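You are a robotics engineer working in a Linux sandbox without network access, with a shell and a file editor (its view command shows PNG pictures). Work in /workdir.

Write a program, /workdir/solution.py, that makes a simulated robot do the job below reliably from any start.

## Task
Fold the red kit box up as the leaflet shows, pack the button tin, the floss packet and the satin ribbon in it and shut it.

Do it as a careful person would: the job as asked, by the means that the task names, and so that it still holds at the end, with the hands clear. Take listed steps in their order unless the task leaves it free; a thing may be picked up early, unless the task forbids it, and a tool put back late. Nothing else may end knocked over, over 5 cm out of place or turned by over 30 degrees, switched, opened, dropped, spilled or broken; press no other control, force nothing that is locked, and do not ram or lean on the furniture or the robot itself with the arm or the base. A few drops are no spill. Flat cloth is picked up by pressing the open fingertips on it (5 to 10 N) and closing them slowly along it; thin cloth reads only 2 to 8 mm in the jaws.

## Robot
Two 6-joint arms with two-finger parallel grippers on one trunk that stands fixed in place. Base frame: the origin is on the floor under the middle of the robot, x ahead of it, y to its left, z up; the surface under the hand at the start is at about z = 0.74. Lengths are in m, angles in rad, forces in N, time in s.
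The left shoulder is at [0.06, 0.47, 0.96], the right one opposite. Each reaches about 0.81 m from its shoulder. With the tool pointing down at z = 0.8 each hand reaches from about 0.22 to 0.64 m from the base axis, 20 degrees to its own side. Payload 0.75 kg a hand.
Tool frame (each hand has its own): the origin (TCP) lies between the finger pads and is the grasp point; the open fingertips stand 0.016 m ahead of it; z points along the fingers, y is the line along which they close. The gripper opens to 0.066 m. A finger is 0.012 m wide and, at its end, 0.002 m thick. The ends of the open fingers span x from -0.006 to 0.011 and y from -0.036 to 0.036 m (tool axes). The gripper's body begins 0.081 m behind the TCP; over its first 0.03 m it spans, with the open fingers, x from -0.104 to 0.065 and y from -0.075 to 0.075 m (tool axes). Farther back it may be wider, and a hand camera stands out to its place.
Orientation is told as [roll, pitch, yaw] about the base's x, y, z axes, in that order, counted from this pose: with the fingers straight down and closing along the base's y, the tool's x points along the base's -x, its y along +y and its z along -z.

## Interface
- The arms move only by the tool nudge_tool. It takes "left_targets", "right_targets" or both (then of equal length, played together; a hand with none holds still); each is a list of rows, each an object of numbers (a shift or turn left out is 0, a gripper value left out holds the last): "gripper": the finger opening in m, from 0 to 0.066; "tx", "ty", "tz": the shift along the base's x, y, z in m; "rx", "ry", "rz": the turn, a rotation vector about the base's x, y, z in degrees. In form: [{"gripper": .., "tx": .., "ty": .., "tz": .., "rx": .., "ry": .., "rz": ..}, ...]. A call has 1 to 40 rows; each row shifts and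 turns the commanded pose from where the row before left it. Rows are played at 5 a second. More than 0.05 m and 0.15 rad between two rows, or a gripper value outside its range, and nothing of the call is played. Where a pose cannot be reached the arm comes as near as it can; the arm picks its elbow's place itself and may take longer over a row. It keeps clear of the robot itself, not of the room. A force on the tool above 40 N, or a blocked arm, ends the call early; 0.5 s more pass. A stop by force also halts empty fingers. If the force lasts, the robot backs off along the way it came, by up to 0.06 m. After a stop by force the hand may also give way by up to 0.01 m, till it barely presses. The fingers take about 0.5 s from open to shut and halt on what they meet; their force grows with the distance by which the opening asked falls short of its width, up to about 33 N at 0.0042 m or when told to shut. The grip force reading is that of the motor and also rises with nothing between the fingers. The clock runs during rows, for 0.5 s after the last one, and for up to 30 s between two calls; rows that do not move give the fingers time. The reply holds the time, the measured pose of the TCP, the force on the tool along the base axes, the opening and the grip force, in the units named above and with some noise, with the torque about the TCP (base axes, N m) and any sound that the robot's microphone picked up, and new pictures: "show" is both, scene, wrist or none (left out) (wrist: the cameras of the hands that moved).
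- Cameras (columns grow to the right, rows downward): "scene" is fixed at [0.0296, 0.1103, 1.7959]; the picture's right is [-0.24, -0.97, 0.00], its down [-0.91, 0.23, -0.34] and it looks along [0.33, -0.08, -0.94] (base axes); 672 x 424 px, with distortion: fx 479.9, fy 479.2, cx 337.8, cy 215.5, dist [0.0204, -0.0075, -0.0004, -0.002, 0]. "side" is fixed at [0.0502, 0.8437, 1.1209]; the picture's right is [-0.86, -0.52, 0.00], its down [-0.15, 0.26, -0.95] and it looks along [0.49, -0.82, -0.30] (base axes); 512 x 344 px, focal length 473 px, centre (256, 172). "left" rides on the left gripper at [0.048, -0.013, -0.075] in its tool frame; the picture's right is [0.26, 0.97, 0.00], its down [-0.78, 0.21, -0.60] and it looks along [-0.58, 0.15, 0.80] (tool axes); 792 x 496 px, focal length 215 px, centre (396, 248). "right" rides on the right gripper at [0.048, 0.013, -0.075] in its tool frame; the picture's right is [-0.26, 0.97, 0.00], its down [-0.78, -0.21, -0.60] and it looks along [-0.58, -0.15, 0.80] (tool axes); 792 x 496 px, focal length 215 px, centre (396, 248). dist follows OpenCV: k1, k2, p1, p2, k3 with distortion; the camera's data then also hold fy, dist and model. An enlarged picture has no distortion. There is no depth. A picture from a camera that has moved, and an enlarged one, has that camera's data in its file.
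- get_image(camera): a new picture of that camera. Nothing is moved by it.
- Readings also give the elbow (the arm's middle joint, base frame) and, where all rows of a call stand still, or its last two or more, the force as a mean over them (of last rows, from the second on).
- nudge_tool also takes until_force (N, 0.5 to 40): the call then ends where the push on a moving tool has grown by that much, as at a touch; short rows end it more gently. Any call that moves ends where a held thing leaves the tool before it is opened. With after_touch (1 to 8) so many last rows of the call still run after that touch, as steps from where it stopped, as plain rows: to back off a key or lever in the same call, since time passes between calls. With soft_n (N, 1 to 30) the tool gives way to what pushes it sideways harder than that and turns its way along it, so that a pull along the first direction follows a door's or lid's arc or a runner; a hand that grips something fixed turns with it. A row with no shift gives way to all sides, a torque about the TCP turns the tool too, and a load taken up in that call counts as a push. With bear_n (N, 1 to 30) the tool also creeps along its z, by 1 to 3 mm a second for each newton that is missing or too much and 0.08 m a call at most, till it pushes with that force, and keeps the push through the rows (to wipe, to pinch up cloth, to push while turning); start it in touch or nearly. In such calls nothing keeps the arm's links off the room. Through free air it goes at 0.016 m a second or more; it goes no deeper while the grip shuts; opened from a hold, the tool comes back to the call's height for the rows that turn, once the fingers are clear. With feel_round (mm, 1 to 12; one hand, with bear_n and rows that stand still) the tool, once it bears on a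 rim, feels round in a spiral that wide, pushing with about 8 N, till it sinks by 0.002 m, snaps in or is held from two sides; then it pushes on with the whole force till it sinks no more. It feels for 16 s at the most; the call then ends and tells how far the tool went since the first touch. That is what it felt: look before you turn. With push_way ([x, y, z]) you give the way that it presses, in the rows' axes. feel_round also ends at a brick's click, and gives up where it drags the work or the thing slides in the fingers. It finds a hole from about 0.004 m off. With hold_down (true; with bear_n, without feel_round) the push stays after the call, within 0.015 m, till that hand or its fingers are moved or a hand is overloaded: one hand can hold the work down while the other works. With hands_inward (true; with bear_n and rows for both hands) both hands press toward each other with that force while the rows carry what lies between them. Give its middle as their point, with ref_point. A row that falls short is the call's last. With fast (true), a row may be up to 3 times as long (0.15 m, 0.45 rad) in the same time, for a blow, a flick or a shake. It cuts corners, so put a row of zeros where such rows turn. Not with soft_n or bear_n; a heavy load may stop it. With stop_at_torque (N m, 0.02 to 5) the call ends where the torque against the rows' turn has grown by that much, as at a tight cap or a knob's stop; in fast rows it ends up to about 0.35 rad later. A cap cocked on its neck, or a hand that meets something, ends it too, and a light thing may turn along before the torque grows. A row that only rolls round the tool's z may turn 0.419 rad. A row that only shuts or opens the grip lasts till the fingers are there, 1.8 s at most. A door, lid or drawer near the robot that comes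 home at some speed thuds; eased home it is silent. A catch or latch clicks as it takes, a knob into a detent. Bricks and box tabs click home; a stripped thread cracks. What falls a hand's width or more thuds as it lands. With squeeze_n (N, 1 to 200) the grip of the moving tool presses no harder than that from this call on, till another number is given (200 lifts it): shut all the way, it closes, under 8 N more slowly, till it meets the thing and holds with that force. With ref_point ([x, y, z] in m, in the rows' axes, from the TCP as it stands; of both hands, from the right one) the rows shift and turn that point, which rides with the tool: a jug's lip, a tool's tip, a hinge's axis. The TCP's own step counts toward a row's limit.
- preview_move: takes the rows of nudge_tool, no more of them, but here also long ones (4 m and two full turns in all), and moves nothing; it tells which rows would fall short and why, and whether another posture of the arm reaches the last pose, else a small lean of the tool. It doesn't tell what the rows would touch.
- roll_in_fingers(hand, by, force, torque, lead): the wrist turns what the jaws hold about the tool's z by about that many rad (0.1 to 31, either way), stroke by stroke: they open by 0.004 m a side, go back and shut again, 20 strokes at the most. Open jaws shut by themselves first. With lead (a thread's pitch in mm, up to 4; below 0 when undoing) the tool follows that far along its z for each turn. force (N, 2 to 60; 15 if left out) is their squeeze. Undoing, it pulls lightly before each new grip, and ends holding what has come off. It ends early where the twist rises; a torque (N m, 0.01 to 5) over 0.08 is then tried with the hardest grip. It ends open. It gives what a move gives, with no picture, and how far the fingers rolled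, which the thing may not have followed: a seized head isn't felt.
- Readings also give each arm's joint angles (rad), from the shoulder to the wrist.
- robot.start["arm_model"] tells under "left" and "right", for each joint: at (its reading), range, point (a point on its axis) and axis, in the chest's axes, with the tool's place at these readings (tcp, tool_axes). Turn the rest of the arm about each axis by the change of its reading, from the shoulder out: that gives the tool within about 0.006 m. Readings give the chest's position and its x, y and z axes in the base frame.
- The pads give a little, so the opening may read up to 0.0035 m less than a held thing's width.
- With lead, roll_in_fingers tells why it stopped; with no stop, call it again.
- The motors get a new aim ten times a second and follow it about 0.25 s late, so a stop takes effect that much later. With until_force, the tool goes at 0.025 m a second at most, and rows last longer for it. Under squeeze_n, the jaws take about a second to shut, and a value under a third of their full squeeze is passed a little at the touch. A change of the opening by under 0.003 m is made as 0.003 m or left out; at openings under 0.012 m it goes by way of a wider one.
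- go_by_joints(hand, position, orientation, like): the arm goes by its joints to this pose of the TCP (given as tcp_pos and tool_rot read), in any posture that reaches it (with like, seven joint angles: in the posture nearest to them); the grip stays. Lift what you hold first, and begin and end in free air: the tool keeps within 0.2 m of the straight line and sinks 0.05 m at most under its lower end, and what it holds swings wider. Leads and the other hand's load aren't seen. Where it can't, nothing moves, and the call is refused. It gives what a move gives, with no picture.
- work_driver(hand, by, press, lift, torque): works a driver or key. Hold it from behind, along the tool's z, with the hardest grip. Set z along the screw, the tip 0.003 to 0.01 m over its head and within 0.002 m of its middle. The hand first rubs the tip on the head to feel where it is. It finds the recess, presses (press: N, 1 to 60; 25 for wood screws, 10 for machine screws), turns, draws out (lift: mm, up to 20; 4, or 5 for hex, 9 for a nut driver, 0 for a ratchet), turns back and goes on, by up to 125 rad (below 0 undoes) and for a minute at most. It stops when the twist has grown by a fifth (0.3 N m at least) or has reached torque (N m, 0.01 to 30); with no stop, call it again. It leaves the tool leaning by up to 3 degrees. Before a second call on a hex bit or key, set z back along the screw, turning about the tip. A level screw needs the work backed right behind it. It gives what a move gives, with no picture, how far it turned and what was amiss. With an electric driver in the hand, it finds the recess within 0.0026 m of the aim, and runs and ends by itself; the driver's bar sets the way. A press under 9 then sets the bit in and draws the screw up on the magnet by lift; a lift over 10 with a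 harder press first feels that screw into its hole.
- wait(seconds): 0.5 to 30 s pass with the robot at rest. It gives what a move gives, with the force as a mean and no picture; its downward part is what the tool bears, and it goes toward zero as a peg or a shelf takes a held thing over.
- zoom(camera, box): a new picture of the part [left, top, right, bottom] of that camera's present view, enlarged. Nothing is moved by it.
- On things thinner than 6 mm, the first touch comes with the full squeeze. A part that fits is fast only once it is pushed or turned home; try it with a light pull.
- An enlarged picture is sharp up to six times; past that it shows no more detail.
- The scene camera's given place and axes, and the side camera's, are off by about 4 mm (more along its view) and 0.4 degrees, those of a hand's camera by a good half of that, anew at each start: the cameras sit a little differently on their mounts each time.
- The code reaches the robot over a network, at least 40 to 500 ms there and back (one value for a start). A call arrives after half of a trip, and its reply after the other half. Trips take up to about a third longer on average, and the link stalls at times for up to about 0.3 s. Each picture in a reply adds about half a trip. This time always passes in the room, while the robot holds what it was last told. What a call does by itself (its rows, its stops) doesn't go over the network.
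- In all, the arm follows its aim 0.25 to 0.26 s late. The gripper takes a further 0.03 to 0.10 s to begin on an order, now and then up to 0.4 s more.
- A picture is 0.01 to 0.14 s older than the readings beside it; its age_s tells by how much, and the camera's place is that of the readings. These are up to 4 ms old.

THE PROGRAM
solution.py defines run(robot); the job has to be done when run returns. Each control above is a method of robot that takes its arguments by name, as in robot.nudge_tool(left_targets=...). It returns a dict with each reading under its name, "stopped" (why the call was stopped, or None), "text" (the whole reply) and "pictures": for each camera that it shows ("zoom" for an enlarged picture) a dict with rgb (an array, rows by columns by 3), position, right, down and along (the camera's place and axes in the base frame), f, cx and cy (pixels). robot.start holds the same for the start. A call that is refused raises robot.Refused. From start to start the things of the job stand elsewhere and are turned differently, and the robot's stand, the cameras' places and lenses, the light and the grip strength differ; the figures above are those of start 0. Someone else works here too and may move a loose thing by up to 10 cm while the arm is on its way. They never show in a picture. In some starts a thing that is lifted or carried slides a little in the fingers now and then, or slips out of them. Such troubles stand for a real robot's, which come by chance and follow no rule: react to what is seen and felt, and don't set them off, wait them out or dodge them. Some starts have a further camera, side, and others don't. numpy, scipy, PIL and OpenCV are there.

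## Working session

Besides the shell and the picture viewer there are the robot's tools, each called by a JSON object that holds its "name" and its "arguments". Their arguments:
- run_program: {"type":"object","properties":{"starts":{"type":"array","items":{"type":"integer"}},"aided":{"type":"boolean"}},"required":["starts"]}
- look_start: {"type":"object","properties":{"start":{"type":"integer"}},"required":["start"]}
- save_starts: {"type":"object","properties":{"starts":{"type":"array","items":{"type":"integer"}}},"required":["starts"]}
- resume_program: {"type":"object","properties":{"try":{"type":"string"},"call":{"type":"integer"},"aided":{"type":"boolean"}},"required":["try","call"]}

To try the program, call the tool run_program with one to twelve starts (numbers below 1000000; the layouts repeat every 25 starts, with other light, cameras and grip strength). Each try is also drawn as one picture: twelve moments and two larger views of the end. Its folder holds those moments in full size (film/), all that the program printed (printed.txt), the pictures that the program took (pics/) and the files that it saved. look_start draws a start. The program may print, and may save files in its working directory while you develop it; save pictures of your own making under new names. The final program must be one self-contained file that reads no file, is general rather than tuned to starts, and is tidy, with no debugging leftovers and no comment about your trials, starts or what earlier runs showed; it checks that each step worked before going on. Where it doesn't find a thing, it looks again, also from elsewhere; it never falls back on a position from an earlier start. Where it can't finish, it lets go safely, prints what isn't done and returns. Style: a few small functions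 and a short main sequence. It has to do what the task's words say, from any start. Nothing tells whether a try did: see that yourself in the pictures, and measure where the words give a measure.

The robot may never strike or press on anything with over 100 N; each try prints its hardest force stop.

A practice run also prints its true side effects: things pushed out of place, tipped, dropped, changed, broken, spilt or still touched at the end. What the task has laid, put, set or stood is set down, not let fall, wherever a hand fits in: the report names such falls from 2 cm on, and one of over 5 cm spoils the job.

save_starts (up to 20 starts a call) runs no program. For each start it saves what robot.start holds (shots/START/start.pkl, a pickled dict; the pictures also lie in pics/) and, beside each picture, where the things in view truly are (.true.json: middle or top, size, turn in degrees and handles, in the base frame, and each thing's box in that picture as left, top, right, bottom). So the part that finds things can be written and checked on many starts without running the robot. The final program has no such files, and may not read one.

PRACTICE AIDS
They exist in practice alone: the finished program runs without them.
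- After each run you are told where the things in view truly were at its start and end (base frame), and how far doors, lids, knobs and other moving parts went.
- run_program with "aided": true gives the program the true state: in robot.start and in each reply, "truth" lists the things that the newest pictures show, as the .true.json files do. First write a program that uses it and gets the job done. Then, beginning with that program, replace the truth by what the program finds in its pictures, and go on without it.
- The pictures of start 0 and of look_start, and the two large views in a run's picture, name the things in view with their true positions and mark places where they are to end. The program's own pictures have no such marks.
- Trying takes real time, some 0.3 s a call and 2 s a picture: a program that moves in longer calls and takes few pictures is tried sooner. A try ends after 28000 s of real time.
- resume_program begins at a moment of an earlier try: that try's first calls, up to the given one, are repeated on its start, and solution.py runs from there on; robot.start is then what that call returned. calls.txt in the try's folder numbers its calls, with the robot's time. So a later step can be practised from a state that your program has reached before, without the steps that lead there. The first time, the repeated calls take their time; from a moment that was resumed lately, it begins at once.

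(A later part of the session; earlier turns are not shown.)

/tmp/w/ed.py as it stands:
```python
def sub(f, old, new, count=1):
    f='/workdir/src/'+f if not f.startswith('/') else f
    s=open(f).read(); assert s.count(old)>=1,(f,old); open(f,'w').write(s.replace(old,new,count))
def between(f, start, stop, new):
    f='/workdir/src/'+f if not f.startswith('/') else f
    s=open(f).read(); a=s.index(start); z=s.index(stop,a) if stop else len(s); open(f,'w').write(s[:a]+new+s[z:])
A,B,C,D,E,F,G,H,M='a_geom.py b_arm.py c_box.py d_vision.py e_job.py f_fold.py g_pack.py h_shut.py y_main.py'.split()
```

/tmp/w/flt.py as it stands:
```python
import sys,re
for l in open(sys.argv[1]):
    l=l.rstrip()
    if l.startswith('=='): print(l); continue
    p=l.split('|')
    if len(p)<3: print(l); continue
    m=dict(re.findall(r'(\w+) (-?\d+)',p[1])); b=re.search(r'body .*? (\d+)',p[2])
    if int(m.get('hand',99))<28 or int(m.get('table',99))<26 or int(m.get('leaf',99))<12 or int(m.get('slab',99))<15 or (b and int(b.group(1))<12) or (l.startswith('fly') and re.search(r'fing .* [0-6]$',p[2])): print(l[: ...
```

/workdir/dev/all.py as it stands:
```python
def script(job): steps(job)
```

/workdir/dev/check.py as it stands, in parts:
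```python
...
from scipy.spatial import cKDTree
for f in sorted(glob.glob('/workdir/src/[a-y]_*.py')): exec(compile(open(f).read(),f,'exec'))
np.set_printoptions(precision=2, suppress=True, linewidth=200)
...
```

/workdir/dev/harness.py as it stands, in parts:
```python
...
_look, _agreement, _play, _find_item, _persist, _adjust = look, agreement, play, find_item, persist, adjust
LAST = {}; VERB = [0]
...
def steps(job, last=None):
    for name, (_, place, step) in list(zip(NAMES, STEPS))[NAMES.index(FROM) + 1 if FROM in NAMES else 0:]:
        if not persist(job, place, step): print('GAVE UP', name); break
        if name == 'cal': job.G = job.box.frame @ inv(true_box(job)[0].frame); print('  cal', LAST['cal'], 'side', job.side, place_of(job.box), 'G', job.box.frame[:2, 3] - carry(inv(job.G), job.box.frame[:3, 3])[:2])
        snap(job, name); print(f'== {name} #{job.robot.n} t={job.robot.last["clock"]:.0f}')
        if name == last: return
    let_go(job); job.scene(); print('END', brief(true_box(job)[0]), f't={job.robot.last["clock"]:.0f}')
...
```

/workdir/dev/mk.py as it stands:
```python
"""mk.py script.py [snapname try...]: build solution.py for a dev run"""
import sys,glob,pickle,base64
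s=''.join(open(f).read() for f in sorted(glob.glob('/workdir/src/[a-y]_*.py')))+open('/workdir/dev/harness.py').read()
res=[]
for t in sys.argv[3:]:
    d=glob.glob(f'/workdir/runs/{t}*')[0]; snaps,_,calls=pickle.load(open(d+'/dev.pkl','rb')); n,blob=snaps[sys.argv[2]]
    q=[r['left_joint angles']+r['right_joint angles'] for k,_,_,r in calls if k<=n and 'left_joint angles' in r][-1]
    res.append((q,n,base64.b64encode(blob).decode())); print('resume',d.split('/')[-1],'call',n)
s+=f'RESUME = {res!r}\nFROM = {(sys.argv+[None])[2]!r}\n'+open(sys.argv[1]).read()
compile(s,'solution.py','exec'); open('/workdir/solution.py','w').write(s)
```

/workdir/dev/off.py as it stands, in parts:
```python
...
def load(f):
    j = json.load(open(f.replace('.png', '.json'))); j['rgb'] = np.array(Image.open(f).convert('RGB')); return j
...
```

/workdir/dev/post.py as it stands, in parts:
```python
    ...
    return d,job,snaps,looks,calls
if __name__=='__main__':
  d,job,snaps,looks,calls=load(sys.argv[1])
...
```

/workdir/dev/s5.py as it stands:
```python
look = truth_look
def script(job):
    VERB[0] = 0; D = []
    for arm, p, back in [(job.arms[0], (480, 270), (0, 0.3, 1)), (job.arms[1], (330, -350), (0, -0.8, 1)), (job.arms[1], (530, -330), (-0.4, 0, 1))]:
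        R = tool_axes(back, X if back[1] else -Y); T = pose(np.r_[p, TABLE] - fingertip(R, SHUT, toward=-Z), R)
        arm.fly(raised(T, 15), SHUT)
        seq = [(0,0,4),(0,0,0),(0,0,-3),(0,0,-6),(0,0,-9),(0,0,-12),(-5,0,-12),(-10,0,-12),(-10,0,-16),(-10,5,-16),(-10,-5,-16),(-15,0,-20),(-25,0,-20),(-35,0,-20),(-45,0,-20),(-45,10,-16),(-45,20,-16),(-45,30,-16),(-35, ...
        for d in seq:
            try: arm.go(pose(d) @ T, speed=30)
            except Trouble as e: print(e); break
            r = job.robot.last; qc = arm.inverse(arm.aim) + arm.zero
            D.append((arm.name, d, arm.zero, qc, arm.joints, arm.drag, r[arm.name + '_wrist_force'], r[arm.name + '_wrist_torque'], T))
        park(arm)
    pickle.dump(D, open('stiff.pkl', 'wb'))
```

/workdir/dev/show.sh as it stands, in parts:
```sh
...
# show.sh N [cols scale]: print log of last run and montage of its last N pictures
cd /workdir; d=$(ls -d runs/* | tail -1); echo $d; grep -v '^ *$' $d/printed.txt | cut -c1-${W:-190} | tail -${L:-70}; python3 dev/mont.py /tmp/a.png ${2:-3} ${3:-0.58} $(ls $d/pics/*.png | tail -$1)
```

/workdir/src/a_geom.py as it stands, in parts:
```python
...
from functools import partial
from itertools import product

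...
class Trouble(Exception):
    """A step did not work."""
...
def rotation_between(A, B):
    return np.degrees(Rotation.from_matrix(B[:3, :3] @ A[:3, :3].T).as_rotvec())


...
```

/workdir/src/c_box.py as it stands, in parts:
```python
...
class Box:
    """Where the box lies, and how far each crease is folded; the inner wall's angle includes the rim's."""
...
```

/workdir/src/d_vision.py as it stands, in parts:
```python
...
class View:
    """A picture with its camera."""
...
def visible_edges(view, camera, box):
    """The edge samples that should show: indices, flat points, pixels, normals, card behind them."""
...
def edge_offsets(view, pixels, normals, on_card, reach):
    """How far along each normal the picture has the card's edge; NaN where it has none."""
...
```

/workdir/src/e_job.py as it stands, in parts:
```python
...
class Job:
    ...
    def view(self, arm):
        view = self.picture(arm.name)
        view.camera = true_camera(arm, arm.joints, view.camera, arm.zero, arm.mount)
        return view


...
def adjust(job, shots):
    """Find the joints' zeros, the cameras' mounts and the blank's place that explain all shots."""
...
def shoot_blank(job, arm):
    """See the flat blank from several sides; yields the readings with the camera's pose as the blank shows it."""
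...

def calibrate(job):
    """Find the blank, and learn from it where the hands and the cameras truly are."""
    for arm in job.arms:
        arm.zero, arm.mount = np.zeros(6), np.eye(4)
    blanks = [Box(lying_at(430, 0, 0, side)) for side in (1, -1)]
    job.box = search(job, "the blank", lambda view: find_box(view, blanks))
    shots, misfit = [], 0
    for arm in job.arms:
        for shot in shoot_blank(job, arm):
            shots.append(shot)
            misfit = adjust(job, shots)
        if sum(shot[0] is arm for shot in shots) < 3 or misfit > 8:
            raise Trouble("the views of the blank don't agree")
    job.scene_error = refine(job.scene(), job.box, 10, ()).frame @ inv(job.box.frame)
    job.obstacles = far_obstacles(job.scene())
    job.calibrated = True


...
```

{"name": "resume_program", "arguments": {"try": "059_start21", "call": 189, "aided": true}}

```text
start 21: the program ran to its end; ended at 597 s after 24 calls; force stops 0; side effects: none; picture: runs/061_start21/film.png
truly, at the start (base frame, m): red kit box middle [0.414, 0.131, 0.741], turned -176.0 degrees; button tin middle [0.502, 0.416, 0.749], turned -117.0 degrees; red kit box inside top [0.414, 0.13, 0.742], turned -176.0 degrees; floss packet middle [0.432, 0.32, 0.751], turned 22.0 degrees; satin ribbon middle [0.606, -0.411, 0.749], turned 109.0 degrees; red kit box right lid wing middle [0.333, -0.097, 0.741], turned to 0.0 degrees (shut 90.0, open 0.0); red kit box right back ear middle [0.316, 0.013, 0.741], turned to 0.0 degrees (shut 90.0, open 0.0); red kit box lid middle [0.431, -0.086, 0.741], turned to 0.0 degrees (shut 90.0, open 0.0); red kit box back wall middle [0.423, 0.021, 0.741], turned to -0.0 degrees (shut 90.0, open 0.0); red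 kit box inner wall middle [0.401, 0.298, 0.741], turned to -0.0 degrees (shut 90.0, open 0.0); red kit box wall top middle [0.404, 0.27, 0.741], turned to -0.0 degrees (shut 90.0, open 0.0); red kit box front wall middle [0.406, 0.242, 0.741], turned to -0.0 degrees (shut 90.0, open 0.0); red kit box lid flap middle [0.439, -0.188, 0.741], turned to 0.0 degrees (shut 90.0, open 0.0); red kit box right side middle [0.307, 0.123, 0.741], turned to -0.0 degrees (shut 90.0, open 0.0); red kit box left lid wing middle [0.529, -0.082, 0.741], turned to 0.0 degrees (shut 90.0, open 0.0); red kit box right front ear middle [0.299, 0.234, 0.741], turned to -0.0 degrees (shut 90.0, open 0.0)
truly, at the end (base frame, m): red kit box middle [0.392, -0.016, 0.741], turned -179.0 degrees; button tin middle [0.502, 0.416, 0.749], turned -117.0 degrees; red kit box inside top [0.392, -0.017, 0.742], turned -179.0 degrees; floss packet middle [0.396, 0.399, 0.749], turned 0.0 degrees; satin ribbon middle [0.606, -0.411, 0.749], turned 109.0 degrees; red kit box right back ear middle [0.308, -0.127, 0.767], turned to -10.7 degrees (shut 90.0, open 0.0); red kit box wall top middle [0.39, 0.067, 0.793], turned to 92.0 degrees (shut 90.0, open 0.0); red kit box front wall middle [0.39, 0.069, 0.767], turned to 89.5 degrees (shut 90.0, open 0.0); red kit box inner wall middle [0.39, 0.064, 0.767], turned to 87.2 degrees (shut 90.0, open 0.0); red kit box back wall middle [0.394, -0.126, 0.741], turned to -0.0 degrees (shut 90.0, open 0.0); red kit box left front ear middle [0.442, 0.068, 0.767], turned to 89.6 degrees (shut 90.0, open 0.0); red kit box right front ear middle [0.338, 0.066, 0.767], turned to 89.6 degrees (shut 90.0, open 0.0); red kit box right lid wing middle [0.298,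 -0.239, 0.741], turned to 0.2 degrees (shut 90.0, open 0.0); red kit box lid middle [0.396, -0.233, 0.741], turned to 0.0 degrees (shut 90.0, open 0.0); red kit box right side middle [0.311, -0.017, 0.767], turned to 89.5 degrees (shut 90.0, open 0.0); red kit box left back ear middle [0.476, -0.124, 0.767], turned to -0.9 degrees (shut 90.0, open 0.0)
truly, parts that move: red kit box right lid wing turns from 90 (shut) to 0 (open) degrees: 0 at the start, 0 to 0.2 on the way, 0.2 at the end; red kit box right back ear turns from 90 (shut) to 0 (open) degrees: 0 at the start, -24.9 to 0.1 on the way, -10.7 at the end; red kit box lid turns from 90 (shut) to 0 (open) degrees: 0 at the start, 0 to 0.2 on the way, 0 at the end; red kit box back wall turns from 90 (shut) to 0 (open) degrees: -0 at the start, -0.5 to 0.3 on the way, -0 at the end; red kit box inner wall turns from 90 (shut) to 0 (open) degrees: -0 at the start, -0.1 to 100 on the way, 87.2 at the end; red kit box wall top turns from 90 (shut) to 0 (open) degrees: -0 at the start, -0 to 114.8 on the way, 92 at the end; red kit box front wall turns from 90 (shut) to 0 (open) degrees: -0 at the start, -0 to 90.5 on the way, 89.5 at the end; red kit box lid flap turns from 90 (shut) to 0 (open) degrees: 0 at the start, 0 to 0.1 on the way, 0.1 at the end
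```

{"name": "resume_program", "arguments": {"try": "059_start21", "call": 197, "aided": true}}

```text
start 21: the program ran to its end; ended at 662 s after 35 calls; force stops 0; side effects: none; picture: runs/062_start21/film.png
truly, at the start (base frame, m): red kit box middle [0.414, 0.131, 0.741], turned -176.0 degrees; button tin middle [0.502, 0.416, 0.749], turned -117.0 degrees; red kit box inside top [0.414, 0.13, 0.742], turned -176.0 degrees; floss packet middle [0.432, 0.32, 0.751], turned 22.0 degrees; satin ribbon middle [0.606, -0.411, 0.749], turned 109.0 degrees; red kit box right lid wing middle [0.333, -0.097, 0.741], turned to 0.0 degrees (shut 90.0, open 0.0); red kit box right back ear middle [0.316, 0.013, 0.741], turned to 0.0 degrees (shut 90.0, open 0.0); red kit box lid middle [0.431, -0.086, 0.741], turned to 0.0 degrees (shut 90.0, open 0.0); red kit box back wall middle [0.423, 0.021, 0.741], turned to -0.0 degrees (shut 90.0, open 0.0); red kit box inner wall middle [0.401, 0.298, 0.741], turned to -0.0 degrees (shut 90.0, open 0.0); red kit box wall top middle [0.404, 0.27, 0.741], turned to -0.0 degrees (shut 90.0, open 0.0); red kit box front wall middle [0.406, 0.242, 0.741], turned to -0.0 degrees (shut 90.0, open 0.0); red kit box lid flap middle [0.439, -0.188, 0.741], turned to 0.0 degrees (shut 90.0, open 0.0); red kit box right side middle [0.307, 0.123, 0.741], turned to -0.0 degrees (shut 90.0, open 0.0); red kit box left lid wing middle [0.529, -0.082, 0.741], turned to 0.0 degrees (shut 90.0, open 0.0); red kit box right front ear middle [0.299, 0.234, 0.741], turned to -0.0 degrees (shut 90.0, open 0.0)
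truly, at the end (base frame, m): red kit box middle [0.389, -0.018, 0.741], turned -179.0 degrees; button tin middle [0.502, 0.416, 0.749], turned -117.0 degrees; red kit box inside top [0.389, -0.019, 0.742], turned -179.0 degrees; floss packet middle [0.396, 0.399, 0.749], turned 0.0 degrees; satin ribbon middle [0.606, -0.411, 0.749], turned 109.0 degrees; red kit box right back ear middle [0.304, -0.129, 0.767], turned to -10.7 degrees (shut 90.0, open 0.0); red kit box wall top middle [0.387, 0.064, 0.793], turned to 94.1 degrees (shut 90.0, open 0.0); red kit box front wall middle [0.387, 0.067, 0.767], turned to 89.5 degrees (shut 90.0, open 0.0); red kit box back wall middle [0.39, -0.129, 0.741], turned to -0.0 degrees (shut 90.0, open 0.0); red kit box inner wall middle [0.388, 0.061, 0.767], turned to 85.1 degrees (shut 90.0, open 0.0); red kit box right lid wing middle [0.294, -0.241, 0.741], turned to 0.1 degrees (shut 90.0, open 0.0); red kit box lid middle [0.392, -0.236, 0.741], turned to 0.0 degrees (shut 90.0, open 0.0); red kit box right side middle [0.308, -0.019, 0.767], turned to 89.7 degrees (shut 90.0, open 0.0); red kit box left back ear middle [0.472, -0.127, 0.767], turned to -0.9 degrees (shut 90.0, open 0.0); red kit box left lid wing middle [0.49, -0.238, 0.741], turned to 0.1 degrees (shut 90.0, open 0.0); red kit box left side middle [0.47, -0.017, 0.767], turned to 89.7 degrees (shut 90.0, open 0.0)
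truly, parts that move: red kit box right lid wing turns from 90 (shut) to 0 (open) degrees: 0 at the start, 0 to 0.1 on the way, 0.1 at the end; red kit box right back ear turns from 90 (shut) to 0 (open) degrees: 0 at the start, -10.7 to 0 on the way, -10.7 at the end; red kit box lid turns from 90 (shut) to 0 (open) degrees: 0 at the start, -0.2 to 0.2 on the way, 0 at the end; red kit box back wall turns from 90 (shut) to 0 (open) degrees: -0 at the start, -1.4 to -0 on the way, -0 at the end; red kit box inner wall turns from 90 (shut) to 0 (open) degrees: -0 at the start, -0 to 107.8 on the way, 85.1 at the end; red kit box wall top turns from 90 (shut) to 0 (open) degrees: -0 at the start, -0 to 95 on the way, 94.1 at the end; red kit box front wall turns from 90 (shut) to 0 (open) degrees: -0 at the start, -0 to 90.5 on the way, 89.5 at the end; red kit box lid flap turns from 90 (shut) to 0 (open) degrees: 0 at the start, 0 to 0 on the way, 0 at the end
```

```bash
cd /workdir; for d in 061 062; do grep -v '^$' runs/${d}_start21/printed.txt | cut -c1-210; echo; done
```

```text
(393,-17,0.4) front=90 rim=73 inner=152 fs=88 ffe=92 ns=90 nfe=90 nbe=-11
#178 t=546 r script<<module><_run_code err[-0.3  0.1 -0.3] rot[-0.2 -0.3  0.3] F[ 1.6 -0.1 16.8] w=0.0
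#179 t=548 l pinch_hem<script<<module> err[-0.9  1.4  0.6] rot[0.1 0.  0.1] F[-8.6  9.2  2.3] w=22.8
#180 t=552 l pinch_hem<script<<module> err[-0.6 -1.1  1.9] rot[-0.5 -0.4 -0.1] F[-9.1  9.2  0. ] w=5.4
True
  #186 !!  click, click grip<seat_tabs<script
  #199 F front 89/90    
True
(394,-19,0.8) front=90 rim=92 inner=179 fs=88 ffe=90 ns=90 nfe=90 nbe=-11

  #178 F (394,-20,0.5) ERR [ 0.9 -3.3] -0.0  
(394,-20,0.5) front=49 inner=103 fs=84 ffe=73 fbe=-4 ns=88 nfe=73 | (393,-17,0.6) front=51 rim=56 inner=108 fs=83 ffe=82 ns=88 nfe=73 nbe=-11
#180 t=577 r fly<fly<press err[-3.7 -1.6 -0.3] rot[-0.1  0.2  0.6] F[-0.5  0.2  3.2] w=0.0
#181 t=579 r press<hold<lock_front_wall err[-4.1 -1.7 -0.7] rot[-0.1  0.2  0.4] F[-2.2 -6.3 27.4] w=0.0
#182 t=583 l fly<fly<stand_side err[-0.6 -2.6  2.5] rot[-0.3 -0.5  0.3] F[ 0.9 -2.1  3.2] w=66.0
#183 t=586 l stand_side<lock_front_wall<steps err[ 0.2 -2.   1.6] rot[-0.2 -0.2  0.1] F[-10.8  10.    2. ] w=66.0
#184 t=589 l fly<fly<stand_side err[-0.6 -1.7  0. ] rot[ 0.1 -0.3 -0.1] F[ 0.9 -1.3  1.8] w=66.0
#185 t=592 l stand_side<lock_front_wall<steps err[ 1.2 -0.4 -0.8] rot[-0.2 -0.   0.1] F[ 7.3 -8.1 -4.5] w=66.0
#186 t=598 l fly<fly<raise_front_wall err[ 0.1  0.5 -1.3] rot[ 0.1  0.1 -0.3] F[-0.3 -1.2  2.9] w=66.0
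#187 t=601 l raise_front_wall<roll_over<lock_front_wall err[ 1.2  1.3 -1.2] rot[ 0.2  0.1 -0.1] F[-5.4  7.4  3.9] w=66.0
#188 t=603 l roll_over<lock_front_wall<steps err[ 0.1  0.9 -0.8] rot[ 0.3  0.6 -0.1] F[-8.4  6.6  1.6] w=66.0
#189 t=609 l follow<roll_over<lock_front_wall err[6.6 3.7 5. ] rot[-0.2  0.1  0.6] F[-8.1 12.4  4.1] w=9.6
#190 t=613 l pinch_hem<lock_front_wall<steps err[4.5 3.7 2.6] rot[0.4 0.2 0.4] F[-4.1  8.1  4.5] w=23.7
#191 t=618 l pinch_hem<lock_front_wall<steps err[7.5 4.3 0.7] rot[ 0.  -0.2  0.6] F[-6.5  9.7  0.9] w=5.7
#192 t=620 r let_up<seat_tabs<lock_front_wall err[-3.  -1.2 -1.8] rot[-0.2  0.3  0.2] F[ 6.1  5.2 -5.4] w=0.0
#193 t=622 r seat_tabs<lock_front_wall<steps err[-1.  -2.  -1.5] rot[0.1 0.2 0.3] F[ 6.5  5.4 -3.7] w=0.0
#194 t=630 r fly<fly<seat_tabs err[ 0.6 -1.7  0.6] rot[ 0.1 -0.1  0.2] F[0.9 1.9 4. ] w=0.0
#195 t=634 r seat_tabs<lock_front_wall<steps err[-0.9 -1.6 -0.7] rot[-0.2  0.2 -0. ] F[-1.1 -6.5  2.4] w=0.0
  #196 !!  click, click seat_tabs<lock_front_wall<steps
#196 t=635 r seat_tabs<lock_front_wall<steps err[-1.8 -1.1 -2.3] rot[-0.2  0.2 -0. ] F[ 2.4  5.4 31.8] w=0.0
#197 t=637 l grip<seat_tabs<lock_front_wall err[ 0.9 -1.2  0.7] rot[0.1 0.1 0.2] F[ 0.1 -0.1 -0.3] w=11.4
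#198 t=638 l grip<seat_tabs<lock_front_wall err[ 0.9 -1.2  0.7] rot[0.1 0.1 0.2] F[ 1.4 -1.4  0.6] w=5.4
#199 t=640 r seat_tabs<lock_front_wall<steps err[-1.5 -1.8 -2.7] rot[-0.5  0.2 -0.3] F[-1.7 -3.7 21.6] w=0.0
#200 t=641 l grip<seat_tabs<lock_front_wall err[ 0.5 -0.2  0.7] rot[0.4 0.2 0.1] F[-5.2  4.9 -0.2] w=12.3
#201 t=642 l grip<seat_tabs<lock_front_wall err[ 0.8 -0.5  0.7] rot[0.3 0.2 0.1] F[ 6.3 -7.4  1.8] w=5.4
#202 t=644 r seat_tabs<lock_front_wall<steps err[-1.5 -1.5 -3.7] rot[-0.3  0.1 -0.2] F[ 2.4  4.6 33.5] w=0.0
#203 t=646 l grip<seat_tabs<lock_front_wall err[ 0.5 -0.8  0.7] rot[0.2 0.2 0.2] F[ 1.7 -1.2 -1.1] w=12.3
#204 t=647 l grip<seat_tabs<lock_front_wall err[ 0.8 -0.5  0.7] rot[0.3 0.2 0.1] F[ 1.6 -1.4 -1. ] w=5.4
#205 t=648 l grip<seat_tabs<lock_front_wall err[ 0.8 -0.5  0.7] rot[0.3 0.2 0.1] F[ 1.6 -0.8  0. ] w=30.3
#206 t=650 r let_up<seat_tabs<lock_front_wall err[-0.6 -1.8 -3.1] rot[-0.4  0.1 -0. ] F[ 1.2  3.4 -4. ] w=0.0
#207 t=654 r seat_tabs<lock_front_wall<steps err[ 1.  -1.2 -0.8] rot[-0.1 -0.2 -0.1] F[ 2.8  6.4 -2.5] w=0.0
#208 t=655 l grip<lock_front_wall<steps err[ 0.8 -0.5  0.7] rot[0.3 0.2 0.1] F[ 1.3 -0.7 -0.5] w=66.0
#209 t=660 l fly<fly<stand_by err[ 0.3 -2.2  0.1] rot[-0.2 -0.   0. ] F[ 2.7 -3.  -3.1] w=66.0
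  #210 F front 89/90    
== lock #210 t=660
(391,-21,0.6) front=90 rim=94 inner=179 fs=90 ffe=82 ns=90 nfe=90 nbe=-11
```

```bash
cd /workdir; cat > dev/r63.py <<'EOF'
_fit_camera = fit_camera
SHOTS = []
def fit_camera(view, box):
    c0 = view.camera.copy(); cov = _fit_camera(view, box)
    SHOTS.append(dict(n=JOB.robot.n, rgb=view.rgb, focal=view.focal, centre=view.centre, c0=c0, c1=view.camera.copy(), frame=box.frame, cov=cov))
    print(JOB.robot.n, 'shot', (view.camera - c0)[:3, 3], rotation_between(c0, view.camera), 'agree', round(_agreement(view, box), 2), 'sd', np.sqrt(np.diag(cov)).round(2).tolist(), 'last', LAST.get('cal'))
    return cov
def script(job):
    steps(job, 'cal'); pickle.dump(SHOTS, open('shots.pkl', 'wb'))
EOF
python3 dev/mk.py dev/r63.py
```

```text
(no output)
```

{"name": "run_program", "arguments": {"starts": [16,41], "aided": true}}

```text
start 16: the program ran to its end; ended at 186 s after 101 calls; force stops 0; side effects: none; picture: runs/063_start16/film.png
truly, at the start (base frame, m): red kit box middle [0.371, 0.048, 0.741], turned 153.0 degrees; button tin middle [0.407, 0.315, 0.749], turned -29.0 degrees; red kit box inside top [0.37, 0.047, 0.742], turned 153.0 degrees; floss packet middle [0.259, 0.29, 0.749], turned -83.0 degrees; satin ribbon middle [0.542, -0.339, 0.749], turned -10.0 degrees; red kit box back wall middle [0.321, -0.051, 0.741], turned to -0.0 degrees (shut 90.0, open 0.0); red kit box left back ear middle [0.417, -0.098, 0.741], turned to 0.0 degrees (shut 90.0, open 0.0); red kit box lid middle [0.273, -0.146, 0.741], turned to 0.0 degrees (shut 90.0, open 0.0); red kit box right front ear middle [0.325, 0.196, 0.741], turned to -0.0 degrees (shut 90.0, open 0.0); red kit box left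 side middle [0.466, 0.0, 0.741], turned to -0.0 degrees (shut 90.0, open 0.0); red kit box left lid wing middle [0.359, -0.194, 0.741], turned to 0.0 degrees (shut 90.0, open 0.0); red kit box right back ear middle [0.226, -0.002, 0.741], turned to 0.0 degrees (shut 90.0, open 0.0); red kit box inner wall middle [0.445, 0.198, 0.741], turned to -0.0 degrees (shut 90.0, open 0.0); red kit box wall top middle [0.433, 0.173, 0.741], turned to -0.0 degrees (shut 90.0, open 0.0); red kit box front wall middle [0.42, 0.147, 0.741], turned to -0.0 degrees (shut 90.0, open 0.0); red kit box right lid wing middle [0.184, -0.106, 0.741], turned to 0.0 degrees (shut 90.0, open 0.0)
truly, at the end (base frame, m): red kit box middle [0.371, 0.048, 0.741], turned 153.0 degrees; button tin middle [0.407, 0.315, 0.749], turned -29.0 degrees; red kit box inside top [0.37, 0.047, 0.742], turned 153.0 degrees; floss packet middle [0.259, 0.29, 0.749], turned -83.0 degrees; satin ribbon middle [0.542, -0.339, 0.749], turned -10.0 degrees; red kit box lid flap middle [0.227, -0.238, 0.741], turned to 0.0 degrees (shut 90.0, open 0.0); red kit box right front ear middle [0.325, 0.196, 0.741], turned to -0.0 degrees (shut 90.0, open 0.0); red kit box left lid wing middle [0.359, -0.194, 0.741], turned to 0.0 degrees (shut 90.0, open 0.0); red kit box inner wall middle [0.445, 0.198, 0.741], turned to -0.0 degrees (shut 90.0, open 0.0); red kit box lid middle [0.273, -0.146, 0.741], turned to 0.0 degrees (shut 90.0, open 0.0); red kit box wall top middle [0.433, 0.173, 0.741], turned to -0.0 degrees (shut 90.0, open 0.0); red kit box front wall middle [0.42, 0.147, 0.741], turned to -0.0 degrees (shut 90.0, open 0.0); red kit box right side middle [0.275, 0.096, 0.741], turned to -0.0 degrees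 (shut 90.0, open 0.0); red kit box right lid wing middle [0.184, -0.106, 0.741], turned to 0.0 degrees (shut 90.0, open 0.0)
truly, parts that move: red kit box back wall turns from 90 (shut) to 0 (open) degrees: -0 at the start, -0 to -0 on the way, -0 at the end; red kit box left back ear turns from 90 (shut) to 0 (open) degrees: 0 at the start, 0 to 0 on the way, 0 at the end; red kit box lid turns from 90 (shut) to 0 (open) degrees: 0 at the start, 0 to 0 on the way, 0 at the end; red kit box right front ear turns from 90 (shut) to 0 (open) degrees: -0 at the start, -0 to -0 on the way, -0 at the end; red kit box left side turns from 90 (shut) to 0 (open) degrees: -0 at the start, -0 to -0 on the way, -0 at the end; red kit box left lid wing turns from 90 (shut) to 0 (open) degrees: 0 at the start, 0 to 0 on the way, 0 at the end; red kit box right back ear turns from 90 (shut) to 0 (open) degrees: 0 at the start, 0 to 0 on the way, 0 at the end; red kit box inner wall turns from 90 (shut) to 0 (open) degrees: -0 at the start, -0 to -0 on the way, -0 at the end

start 41: the program ran to its end; ended at 65 s after 27 calls; force stops 0; side effects: none; picture: runs/063_start41/film.png
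truly, at the start (base frame, m): red kit box middle [0.371, 0.049, 0.741], turned 153.0 degrees; button tin middle [0.407, 0.315, 0.749], turned -29.0 degrees; red kit box inside top [0.37, 0.047, 0.742], turned 153.0 degrees; floss packet middle [0.259, 0.29, 0.749], turned -83.0 degrees; satin ribbon middle [0.542, -0.338, 0.749], turned -10.0 degrees; red kit box back wall middle [0.321, -0.05, 0.741], turned to -0.0 degrees (shut 90.0, open 0.0); red kit box left back ear middle [0.417, -0.098, 0.741], turned to 0.0 degrees (shut 90.0, open 0.0); red kit box lid middle [0.273, -0.146, 0.741], turned to 0.0 degrees (shut 90.0, open 0.0); red kit box left lid wing middle [0.359, -0.193, 0.741], turned to 0.0 degrees (shut 90.0, open 0.0); red kit box inner wall middle [0.445, 0.198, 0.741], turned to -0.0 degrees (shut 90.0, open 0.0); red kit box wall top middle [0.433, 0.173, 0.741], turned to -0.0 degrees (shut 90.0, open 0.0); red kit box right back ear middle [0.226, -0.002, 0.741], turned to 0.0 degrees (shut 90.0, open 0.0); red kit box right front ear middle [0.325, 0.196, 0.741], turned to -0.0 degrees (shut 90.0, open 0.0); red kit box right lid wing middle [0.184, -0.105, 0.741], turned to 0.0 degrees (shut 90.0, open 0.0); red kit box front wall middle [0.42, 0.148, 0.741], turned to -0.0 degrees (shut 90.0, open 0.0); red kit box left side middle [0.466, 0.001, 0.741], turned to -0.0 degrees (shut 90.0, open 0.0)
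truly, at the end (base frame, m): red kit box middle [0.371, 0.049, 0.741], turned 153.0 degrees; button tin middle [0.407, 0.315, 0.749], turned -29.0 degrees; red kit box inside top [0.37, 0.047, 0.742], turned 153.0 degrees; floss packet middle [0.259, 0.29, 0.749], turned -83.0 degrees; satin ribbon middle [0.542, -0.338, 0.749], turned -10.0 degrees; red kit box lid flap middle [0.227, -0.238, 0.741], turned to 0.0 degrees (shut 90.0, open 0.0); red kit box right front ear middle [0.325, 0.196, 0.741], turned to -0.0 degrees (shut 90.0, open 0.0); red kit box left lid wing middle [0.359, -0.193, 0.741], turned to 0.0 degrees (shut 90.0, open 0.0); red kit box inner wall middle [0.445, 0.198, 0.741], turned to -0.0 degrees (shut 90.0, open 0.0); red kit box lid middle [0.273, -0.146, 0.741], turned to 0.0 degrees (shut 90.0, open 0.0); red kit box wall top middle [0.433, 0.173, 0.741], turned to -0.0 degrees (shut 90.0, open 0.0); red kit box front wall middle [0.42, 0.148, 0.741], turned to -0.0 degrees (shut 90.0, open 0.0); red kit box right side middle [0.275, 0.097, 0.741], turned to -0.0 degrees (shut 90.0, open 0.0); red kit box right lid wing middle [0.184, -0.105, 0.741], turned to 0.0 degrees (shut 90.0, open 0.0)
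truly, parts that move: red kit box back wall turns from 90 (shut) to 0 (open) degrees: -0 at the start, -0 to -0 on the way, -0 at the end; red kit box left back ear turns from 90 (shut) to 0 (open) degrees: 0 at the start, 0 to 0 on the way, 0 at the end; red kit box lid turns from 90 (shut) to 0 (open) degrees: 0 at the start, 0 to 0 on the way, 0 at the end; red kit box left lid wing turns from 90 (shut) to 0 (open) degrees: 0 at the start, 0 to 0 on the way, 0 at the end; red kit box inner wall turns from 90 (shut) to 0 (open) degrees: -0 at the start, -0 to -0 on the way, -0 at the end; red kit box wall top turns from 90 (shut) to 0 (open) degrees: -0 at the start, -0 to -0 on the way, -0 at the end; red kit box right back ear turns from 90 (shut) to 0 (open) degrees: 0 at the start, 0 to 0 on the way, 0 at the end; red kit box right front ear turns from 90 (shut) to 0 (open) degrees: -0 at the start, -0 to -0 on the way, -0 at the end
```

```bash
cd /workdir; for d in runs/063*; do grep -v '^$' $d/printed.txt | cut -c1-210; echo; done
```

```text
5 shot [ 1.9 -1.1 -4.3] [ 0.2 -2.2  0.5] agree 0.97 sd [0.68, 0.45, 0.49, 0.2, 0.25, 0.08] last None
7 shot [ 4.2 -7.1  9.1] [ 0.9  3.5 -0.1] agree 0.82 sd [0.72, 0.43, 0.62, 0.15, 0.17, 0.1] last (1, np.float64(0.2))
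9 shot [-11.2  15.3  -4.4] [-3.6 -2.3 -0.3] agree 0.94 sd [0.65, 0.22, 0.22, 0.06, 0.16, 0.12] last (2, np.float64(4.8))
11 shot [-2.  -1.  -3.2] [ 0.3 -0.7 -0.2] agree 0.98 sd [0.4, 0.77, 0.54, 0.3, 0.15, 0.1] last (3, np.float64(11.5))
13 shot [-0.1 -0.8 -1.1] [ 0.4 -0.5 -0. ] agree 0.99 sd [0.48, 0.4, 0.23, 0.1, 0.14, 0.07] last (4, np.float64(12.2))
Trouble: the views of the blank don't agree
25 shot [ 2.  -1.4 -4.3] [ 0.2 -2.2  0.6] agree 0.98 sd [0.68, 0.47, 0.5, 0.21, 0.25, 0.08] last (5, np.float64(12.3))
27 shot [ 5.4 -5.6  8.6] [ 0.7  3.6 -0.5] agree 0.84 sd [0.75, 0.47, 0.67, 0.17, 0.18, 0.11] last (1, np.float64(0.2))
29 shot [-12.4  14.2  -4. ] [-3.2 -2.4 -0.1] agree 0.95 sd [0.67, 0.22, 0.22, 0.06, 0.16, 0.13] last (2, np.float64(4.6))
31 shot [-1.5 -1.9 -3. ] [ 0.5 -0.5 -0. ] agree 0.99 sd [0.4, 0.73, 0.5, 0.28, 0.15, 0.09] last (3, np.float64(10.1))
33 shot [ 0.7 -0.6 -1. ] [ 0.4 -0.2  0.1] agree 1.0 sd [0.49, 0.4, 0.23, 0.1, 0.14, 0.07] last (4, np.float64(10.7))
Trouble: the views of the blank don't agree
45 shot [ 1.9 -1.1 -4.3] [ 0.2 -2.2  0.5] agree 0.98 sd [0.7, 0.47, 0.51, 0.21, 0.26, 0.08] last (5, np.float64(10.9))
47 shot [ 2.2 -6.   7.2] [ 0.6  3.  -0.2] agree 0.86 sd [0.76, 0.46, 0.61, 0.17, 0.21, 0.11] last (1, np.float64(0.2))
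49 shot [-8.  11.6 -3.3] [-2.5 -1.9 -0.2] agree 0.94 sd [0.61, 0.22, 0.21, 0.06, 0.15, 0.12] last (2, np.float64(3.9))
51 shot [-1.  -0.7 -1.8] [ 0.2 -0.3 -0. ] agree 0.98 sd [0.42, 0.9, 0.67, 0.36, 0.15, 0.12] last (3, np.float64(9.0))
53 shot [-0.2 -0.6 -0.8] [ 0.3 -0.4  0.1] agree 1.0 sd [0.48, 0.4, 0.24, 0.1, 0.14, 0.07] last (4, np.float64(9.3))
Trouble: the views of the blank don't agree
65 shot [ 1.9 -1.1 -4.2] [ 0.2 -2.3  0.5] agree 0.98 sd [0.7, 0.48, 0.51, 0.21, 0.26, 0.08] last (5, np.float64(9.4))
67 shot [ 4.2 -5.6  8. ] [ 0.7  3.4 -0.4] agree 0.85 sd [0.74, 0.45, 0.64, 0.16, 0.19, 0.11] last (1, np.float64(0.2))
69 shot [-10.9  13.2  -4. ] [-2.9 -2.3 -0.1] agree 0.95 sd [0.62, 0.22, 0.22, 0.06, 0.15, 0.12] last (2, np.float64(4.2))
71 shot [-0.9 -1.7 -2.4] [ 0.3 -0.5 -0. ] agree 0.99 sd [0.43, 0.92, 0.68, 0.37, 0.15, 0.12] last (3, np.float64(9.7))
73 shot [ 0.1 -0.8 -1. ] [ 0.4 -0.4  0.1] agree 1.0 sd [0.48, 0.4, 0.24, 0.1, 0.14, 0.07] last (4, np.float64(10.2))
Trouble: the views of the blank don't agree
85 shot [ 2.3 -1.2 -4.3] [ 0.2 -2.2  0.6] agree 0.97 sd [0.68, 0.46, 0.5, 0.21, 0.26, 0.08] last (5, np.float64(10.3))
87 shot [ 3.5 -5.8  8.5] [ 0.6  3.3 -0.3] agree 0.83 sd [0.73, 0.47, 0.64, 0.17, 0.18, 0.11] last (1, np.float64(0.2))
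89 shot [-10.9  13.3  -3.9] [-3.1 -2.  -0.2] agree 0.95 sd [0.64, 0.22, 0.22, 0.06, 0.15, 0.12] last (2, np.float64(4.8))
91 shot [-1.4 -1.4 -2.5] [ 0.4 -0.4 -0.1] agree 0.98 sd [0.38, 0.71, 0.48, 0.28, 0.15, 0.09] last (3, np.float64(9.9))
93 shot [ 0.4 -0.7 -1.2] [ 0.4 -0.3  0.1] agree 1.0 sd [0.48, 0.4, 0.23, 0.1, 0.14, 0.07] last (4, np.float64(10.5))
Trouble: the views of the blank don't agree
GAVE UP cal
END (371,48,-26.7)  t=186

5 shot [ 1.4 -6.8 -3.9] [ 0.  -2.1  0.8] agree 0.95 sd [0.58, 0.43, 0.44, 0.2, 0.2, 0.07] last None
7 shot [-1.5 -1.6  0.9] [-0.9  0.9 -0.4] agree 0.84 sd [0.64, 0.63, 0.57, 0.23, 0.15, 0.12] last (1, np.float64(0.2))
9 shot [-1.  -0.2  1.4] [ 1.3 -0.9  0. ] agree 0.95 sd [0.57, 0.22, 0.19, 0.05, 0.13, 0.11] last (2, np.float64(0.6))
11 shot [-0.3 -0.3 -0.3] [-0.  -0.   0.1] agree 0.99 sd [0.37, 0.71, 0.48, 0.27, 0.15, 0.09] last (3, np.float64(0.6))
13 shot [ 0.7  0.3 -0.4] [-0.  -0.1  0.1] agree 0.98 sd [0.46, 0.4, 0.22, 0.1, 0.13, 0.07] last (4, np.float64(0.7))
16 shot [14.7  4.9 -0.4] [-1.7  0.   3.4] agree 0.97 sd [0.45, 0.46, 0.99, 0.39, 0.1, 0.1] last (5, np.float64(0.8))
18 shot [3.4 0.7 1. ] [-0.1  0.  -0.1] agree 0.75 sd [0.41, 0.8, 0.48, 0.13, 0.11, 0.18] last (6, np.float64(0.8))
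20 shot [ 0.5  0.9 -0.7] [ 0.3  0.2 -0. ] agree 0.9 sd [0.32, 0.4, 0.22, 0.1, 0.08, 0.05] last (7, np.float64(0.8))
22 shot [1.7 0.9 1.9] [-0.2  0.5 -0. ] agree 0.99 sd [1.08, 1.33, 1.65, 0.54, 0.5, 0.34] last (8, np.float64(0.9))
24 shot [ 0.6 -0.2 -0.8] [-0.  -0.2 -0.2] agree 1.0 sd [0.45, 0.52, 0.47, 0.21, 0.1, 0.06] last (9, np.float64(1.2))
  cal (10, np.float64(1.3)) side 1 (370,48,-26.9) G [-0.7 -0.7]
== cal #27 t=64
```

```bash
cd /workdir; cat > /tmp/w/sh1.py <<'EOF'
import glob,pickle,sys
exec(''.join(open(f).read() for f in sorted(glob.glob('/workdir/src/[a-y]_*.py'))))
def mkview(s,c):
    return View(dict(rgb=s['rgb'],right=c[:3,0],down=c[:3,1],along=c[:3,2],position=c[:3,3]/1000,f=s['focal'][0],cx=s['centre'][0]+.5,cy=s['centre'][1]+.5))
if __name__=='__main__':
  ims=[]
  for d,k in (('063_start16',1),('063_start41',1)):
    s=pickle.load(open(f'/workdir/runs/{d}/shots.pkl','rb'))[k]; v=mkview(s,s['c1']); box=Box(s['frame'])
    im=cv2.resize(s['rgb'],None,fx=1.6,fy=1.6)
    w,fl,px,nn,oc=visible_edges(v,v.camera,box); off=edge_offsets(v,px,nn,oc,3)
    for p,o in zip(px,off): cv2.circle(im,tuple(np.int32(np.round((p+.5)*1.6-.5))),1,(0,0,255) if np.isnan(o) else (0,255,0),-1)
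    ims.append(im)
  cv2.imwrite('/tmp/a.png',np.vstack(ims)[...,::-1])
EOF
python3 /tmp/w/sh1.py
```

```text
(no output)
```

View /tmp/a.png

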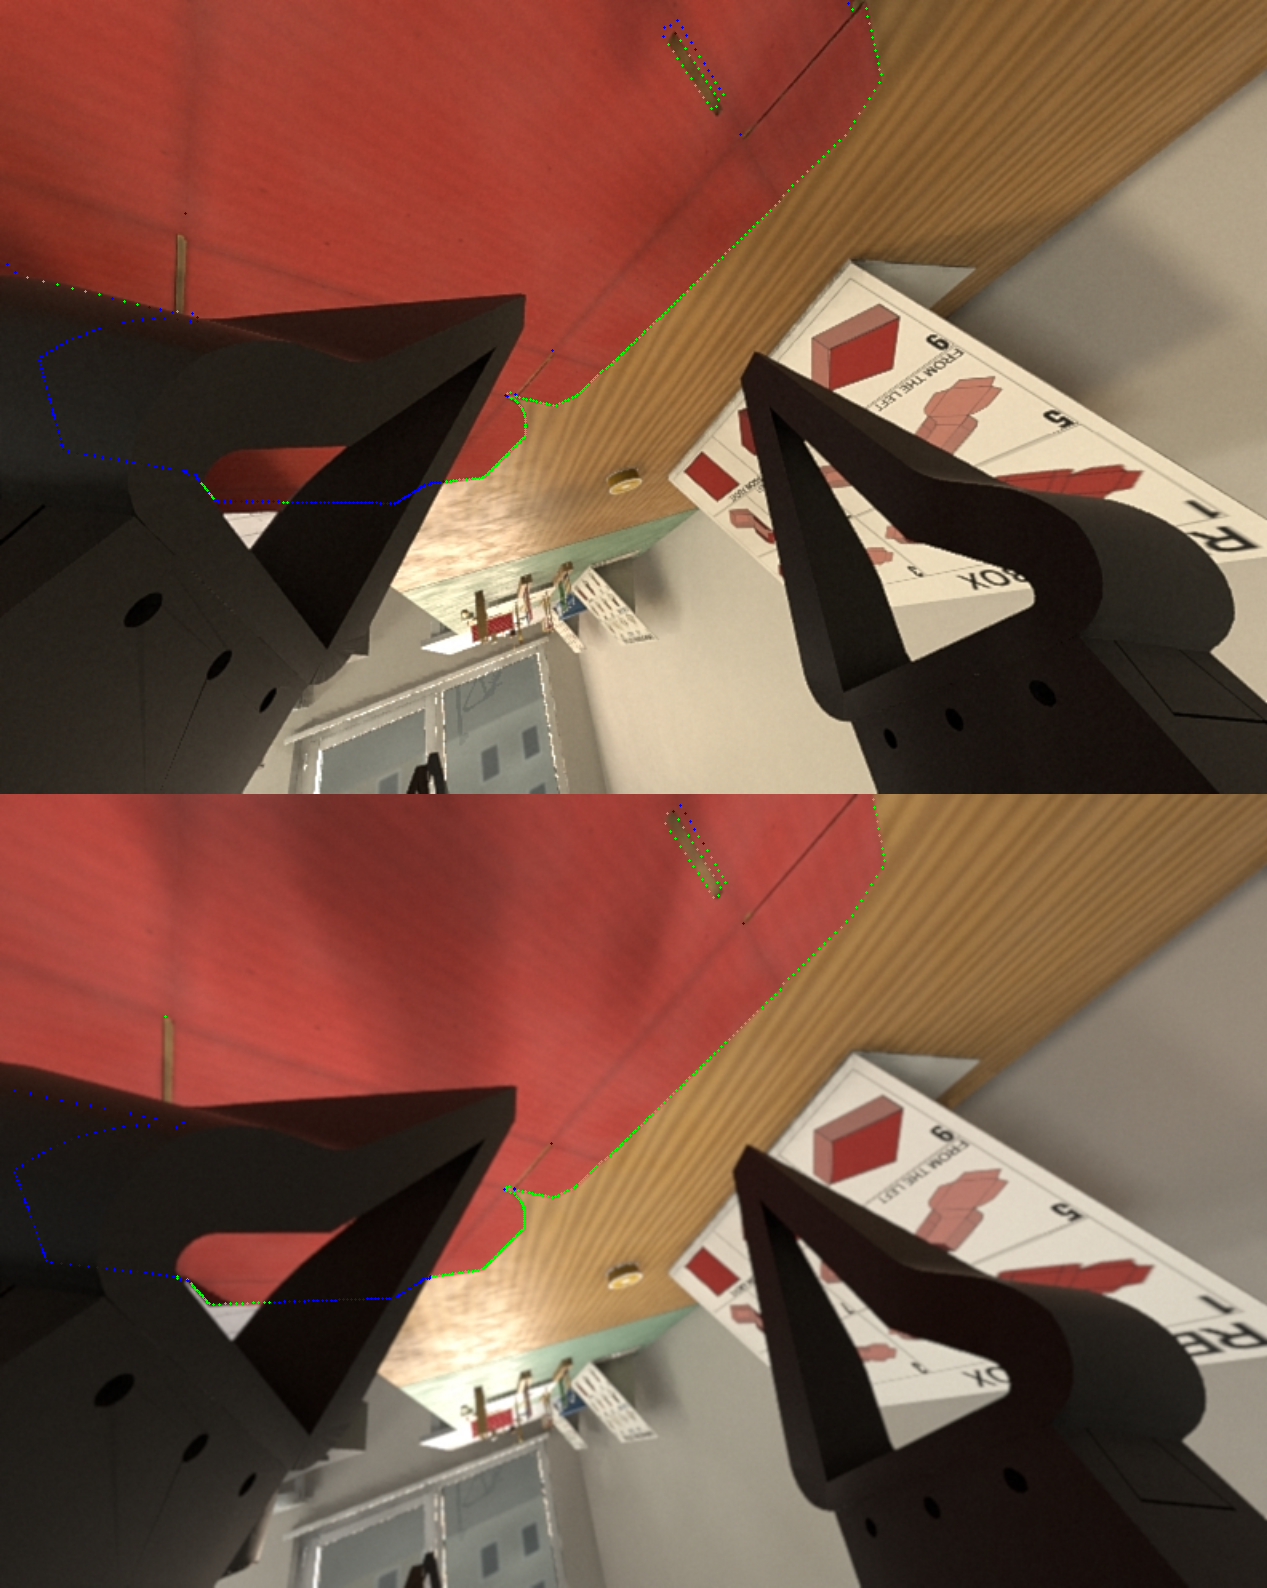

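```bash
cd /workdir; grep -h "  cal (" runs/0[56]*/printed.txt | sed 's/np.float64//; s/ side.*//' | sort | uniq -c | sort -k4 | tr '\n' ';'; cat > /tmp/w/e61.py <<'EOF'
exec(open('/tmp/w/ed.py').read())
sub(A,'from itertools import product','from itertools import combinations, product')
sub(E,'''def calibrate(job):''','''def agreeing_shots(job, arm, earlier):
    """One hand's shots of the blank, without those that don't fit in with the rest."""
    shots = ()
    for shot in shoot_blank(job, arm):
        shots += (shot,)
        adjust(job, earlier + shots)
    while len(shots) >= 3:
        if adjust(job, earlier + shots) < 4:
            return shots
        shots = min(combinations(shots, len(shots) - 1), key=lambda fewer: adjust(job, earlier + fewer))
    raise Trouble("the views of the blank don't agree")


def calibrate(job):''')
between(E,'    shots, misfit = [], 0','    job.scene_error =','''    shots = ()
    for arm in job.arms:
        shots += agreeing_shots(job, arm, shots)
''')
EOF
python3 /tmp/w/e61.py; sed -n '/^def agreeing_shots/,/^def look/p' src/e_job.py
```

```text
      1   cal (10, (0.8));      3   cal (9, (0.9));      1   cal (9, (1.0));      2   cal (10, (1.0));      2   cal (10, (1.1));      3   cal (10, (1.2));      2   cal (9, (1.3));      9   cal (10, (1.3));      3   cal (10, (1.4));      3   cal (10, (1.5));      6   cal (10, (1.6));      5   cal (10, (1.7));      1   cal (9, (1.8));      3   cal (10, (1.8));      1   cal (10, (1.9));      3   cal (10, (2.0));      2   cal (10, (2.3));      2   cal (9, (2.4));      3   cal (10, (2.4));      1   cal (10, (2.5));      1   cal (9, (2.5));      1   cal (9, (2.8));      1   cal (10, (3.0));      1   cal (10, (6.7));def agreeing_shots(job, arm, earlier):
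    """One hand's shots of the blank, without those that don't fit in with the rest."""
    shots = ()
    for shot in shoot_blank(job, arm):
        shots += (shot,)
        adjust(job, earlier + shots)
    while len(shots) >= 3:
        if adjust(job, earlier + shots) < 4:
            return shots
        shots = min(combinations(shots, len(shots) - 1), key=lambda fewer: adjust(job, earlier + fewer))
    raise Trouble("the views of the blank don't agree")


def calibrate(job):
    """Find the blank, and learn from it where the hands and the cameras truly are."""
    for arm in job.arms:
        arm.zero, arm.mount = np.zeros(6), np.eye(4)
    blanks = [Box(lying_at(430, 0, 0, side)) for side in (1, -1)]
    job.box = search(job, "the blank", lambda view: find_box(view, blanks))
    shots = ()
    for arm in job.arms:
        shots += agreeing_shots(job, arm, shots)
    job.scene_error = refine(job.scene(), job.box, 10, ()).frame @ inv(job.box.frame)
    job.obstacles = far_obstacles(job.scene())
    job.calibrated = True


def look(job, arm, *creases, doubt=3):
```

```bash
cd /workdir; python3 dev/mk.py dev/all.py; for s in 1 -1; do python3 dev/check.py $s /tmp/w/s5.py 0 0 > /tmp/w/o$s.txt 2>&1 & done; wait; for s in 1 -1; do python3 /tmp/w/flt.py /tmp/w/o$s.txt | tail -5 | cut -c1-200; grep -c FAIL /tmp/w/o$s.txt; tail -2 /tmp/w/o$s.txt | cut -c1-200; done
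```

```text
fly<fly<press<shut                     F n 9 |    |  body flap 8 fing flap 0
press<shut                             F n 7 |    |  body flap 1 fing flap 1
let_up<stand_by<lid_gap<shut           F n 8 |    |  body flap 1 fing flap 1
fly<fly<stand_by<lid_gap               F n 8 |    |  body flap 13 fing flap 1
clock 1151
0
fly<park<let_go                        L n13 q2<0.36 q4 0.0 q5 1.16..1.71 q6 0.9 |  |
clock 1151
fly<fly<press<shut                     F n 9 |    |  body flap 8 fing flap 0
press<shut                             F n 7 |    |  body flap 1 fing flap 1
let_up<stand_by<lid_gap<shut           F n 8 |    |  body flap 1 fing flap 1
fly<fly<stand_by<lid_gap               F n 8 |    |  body flap 13 fing flap 1
clock 1177
0
fly<park<let_go                        F n13 q2<0.36 q4 0.0 q5 1.16..1.71 q6 0.9 |  |
clock 1177
```

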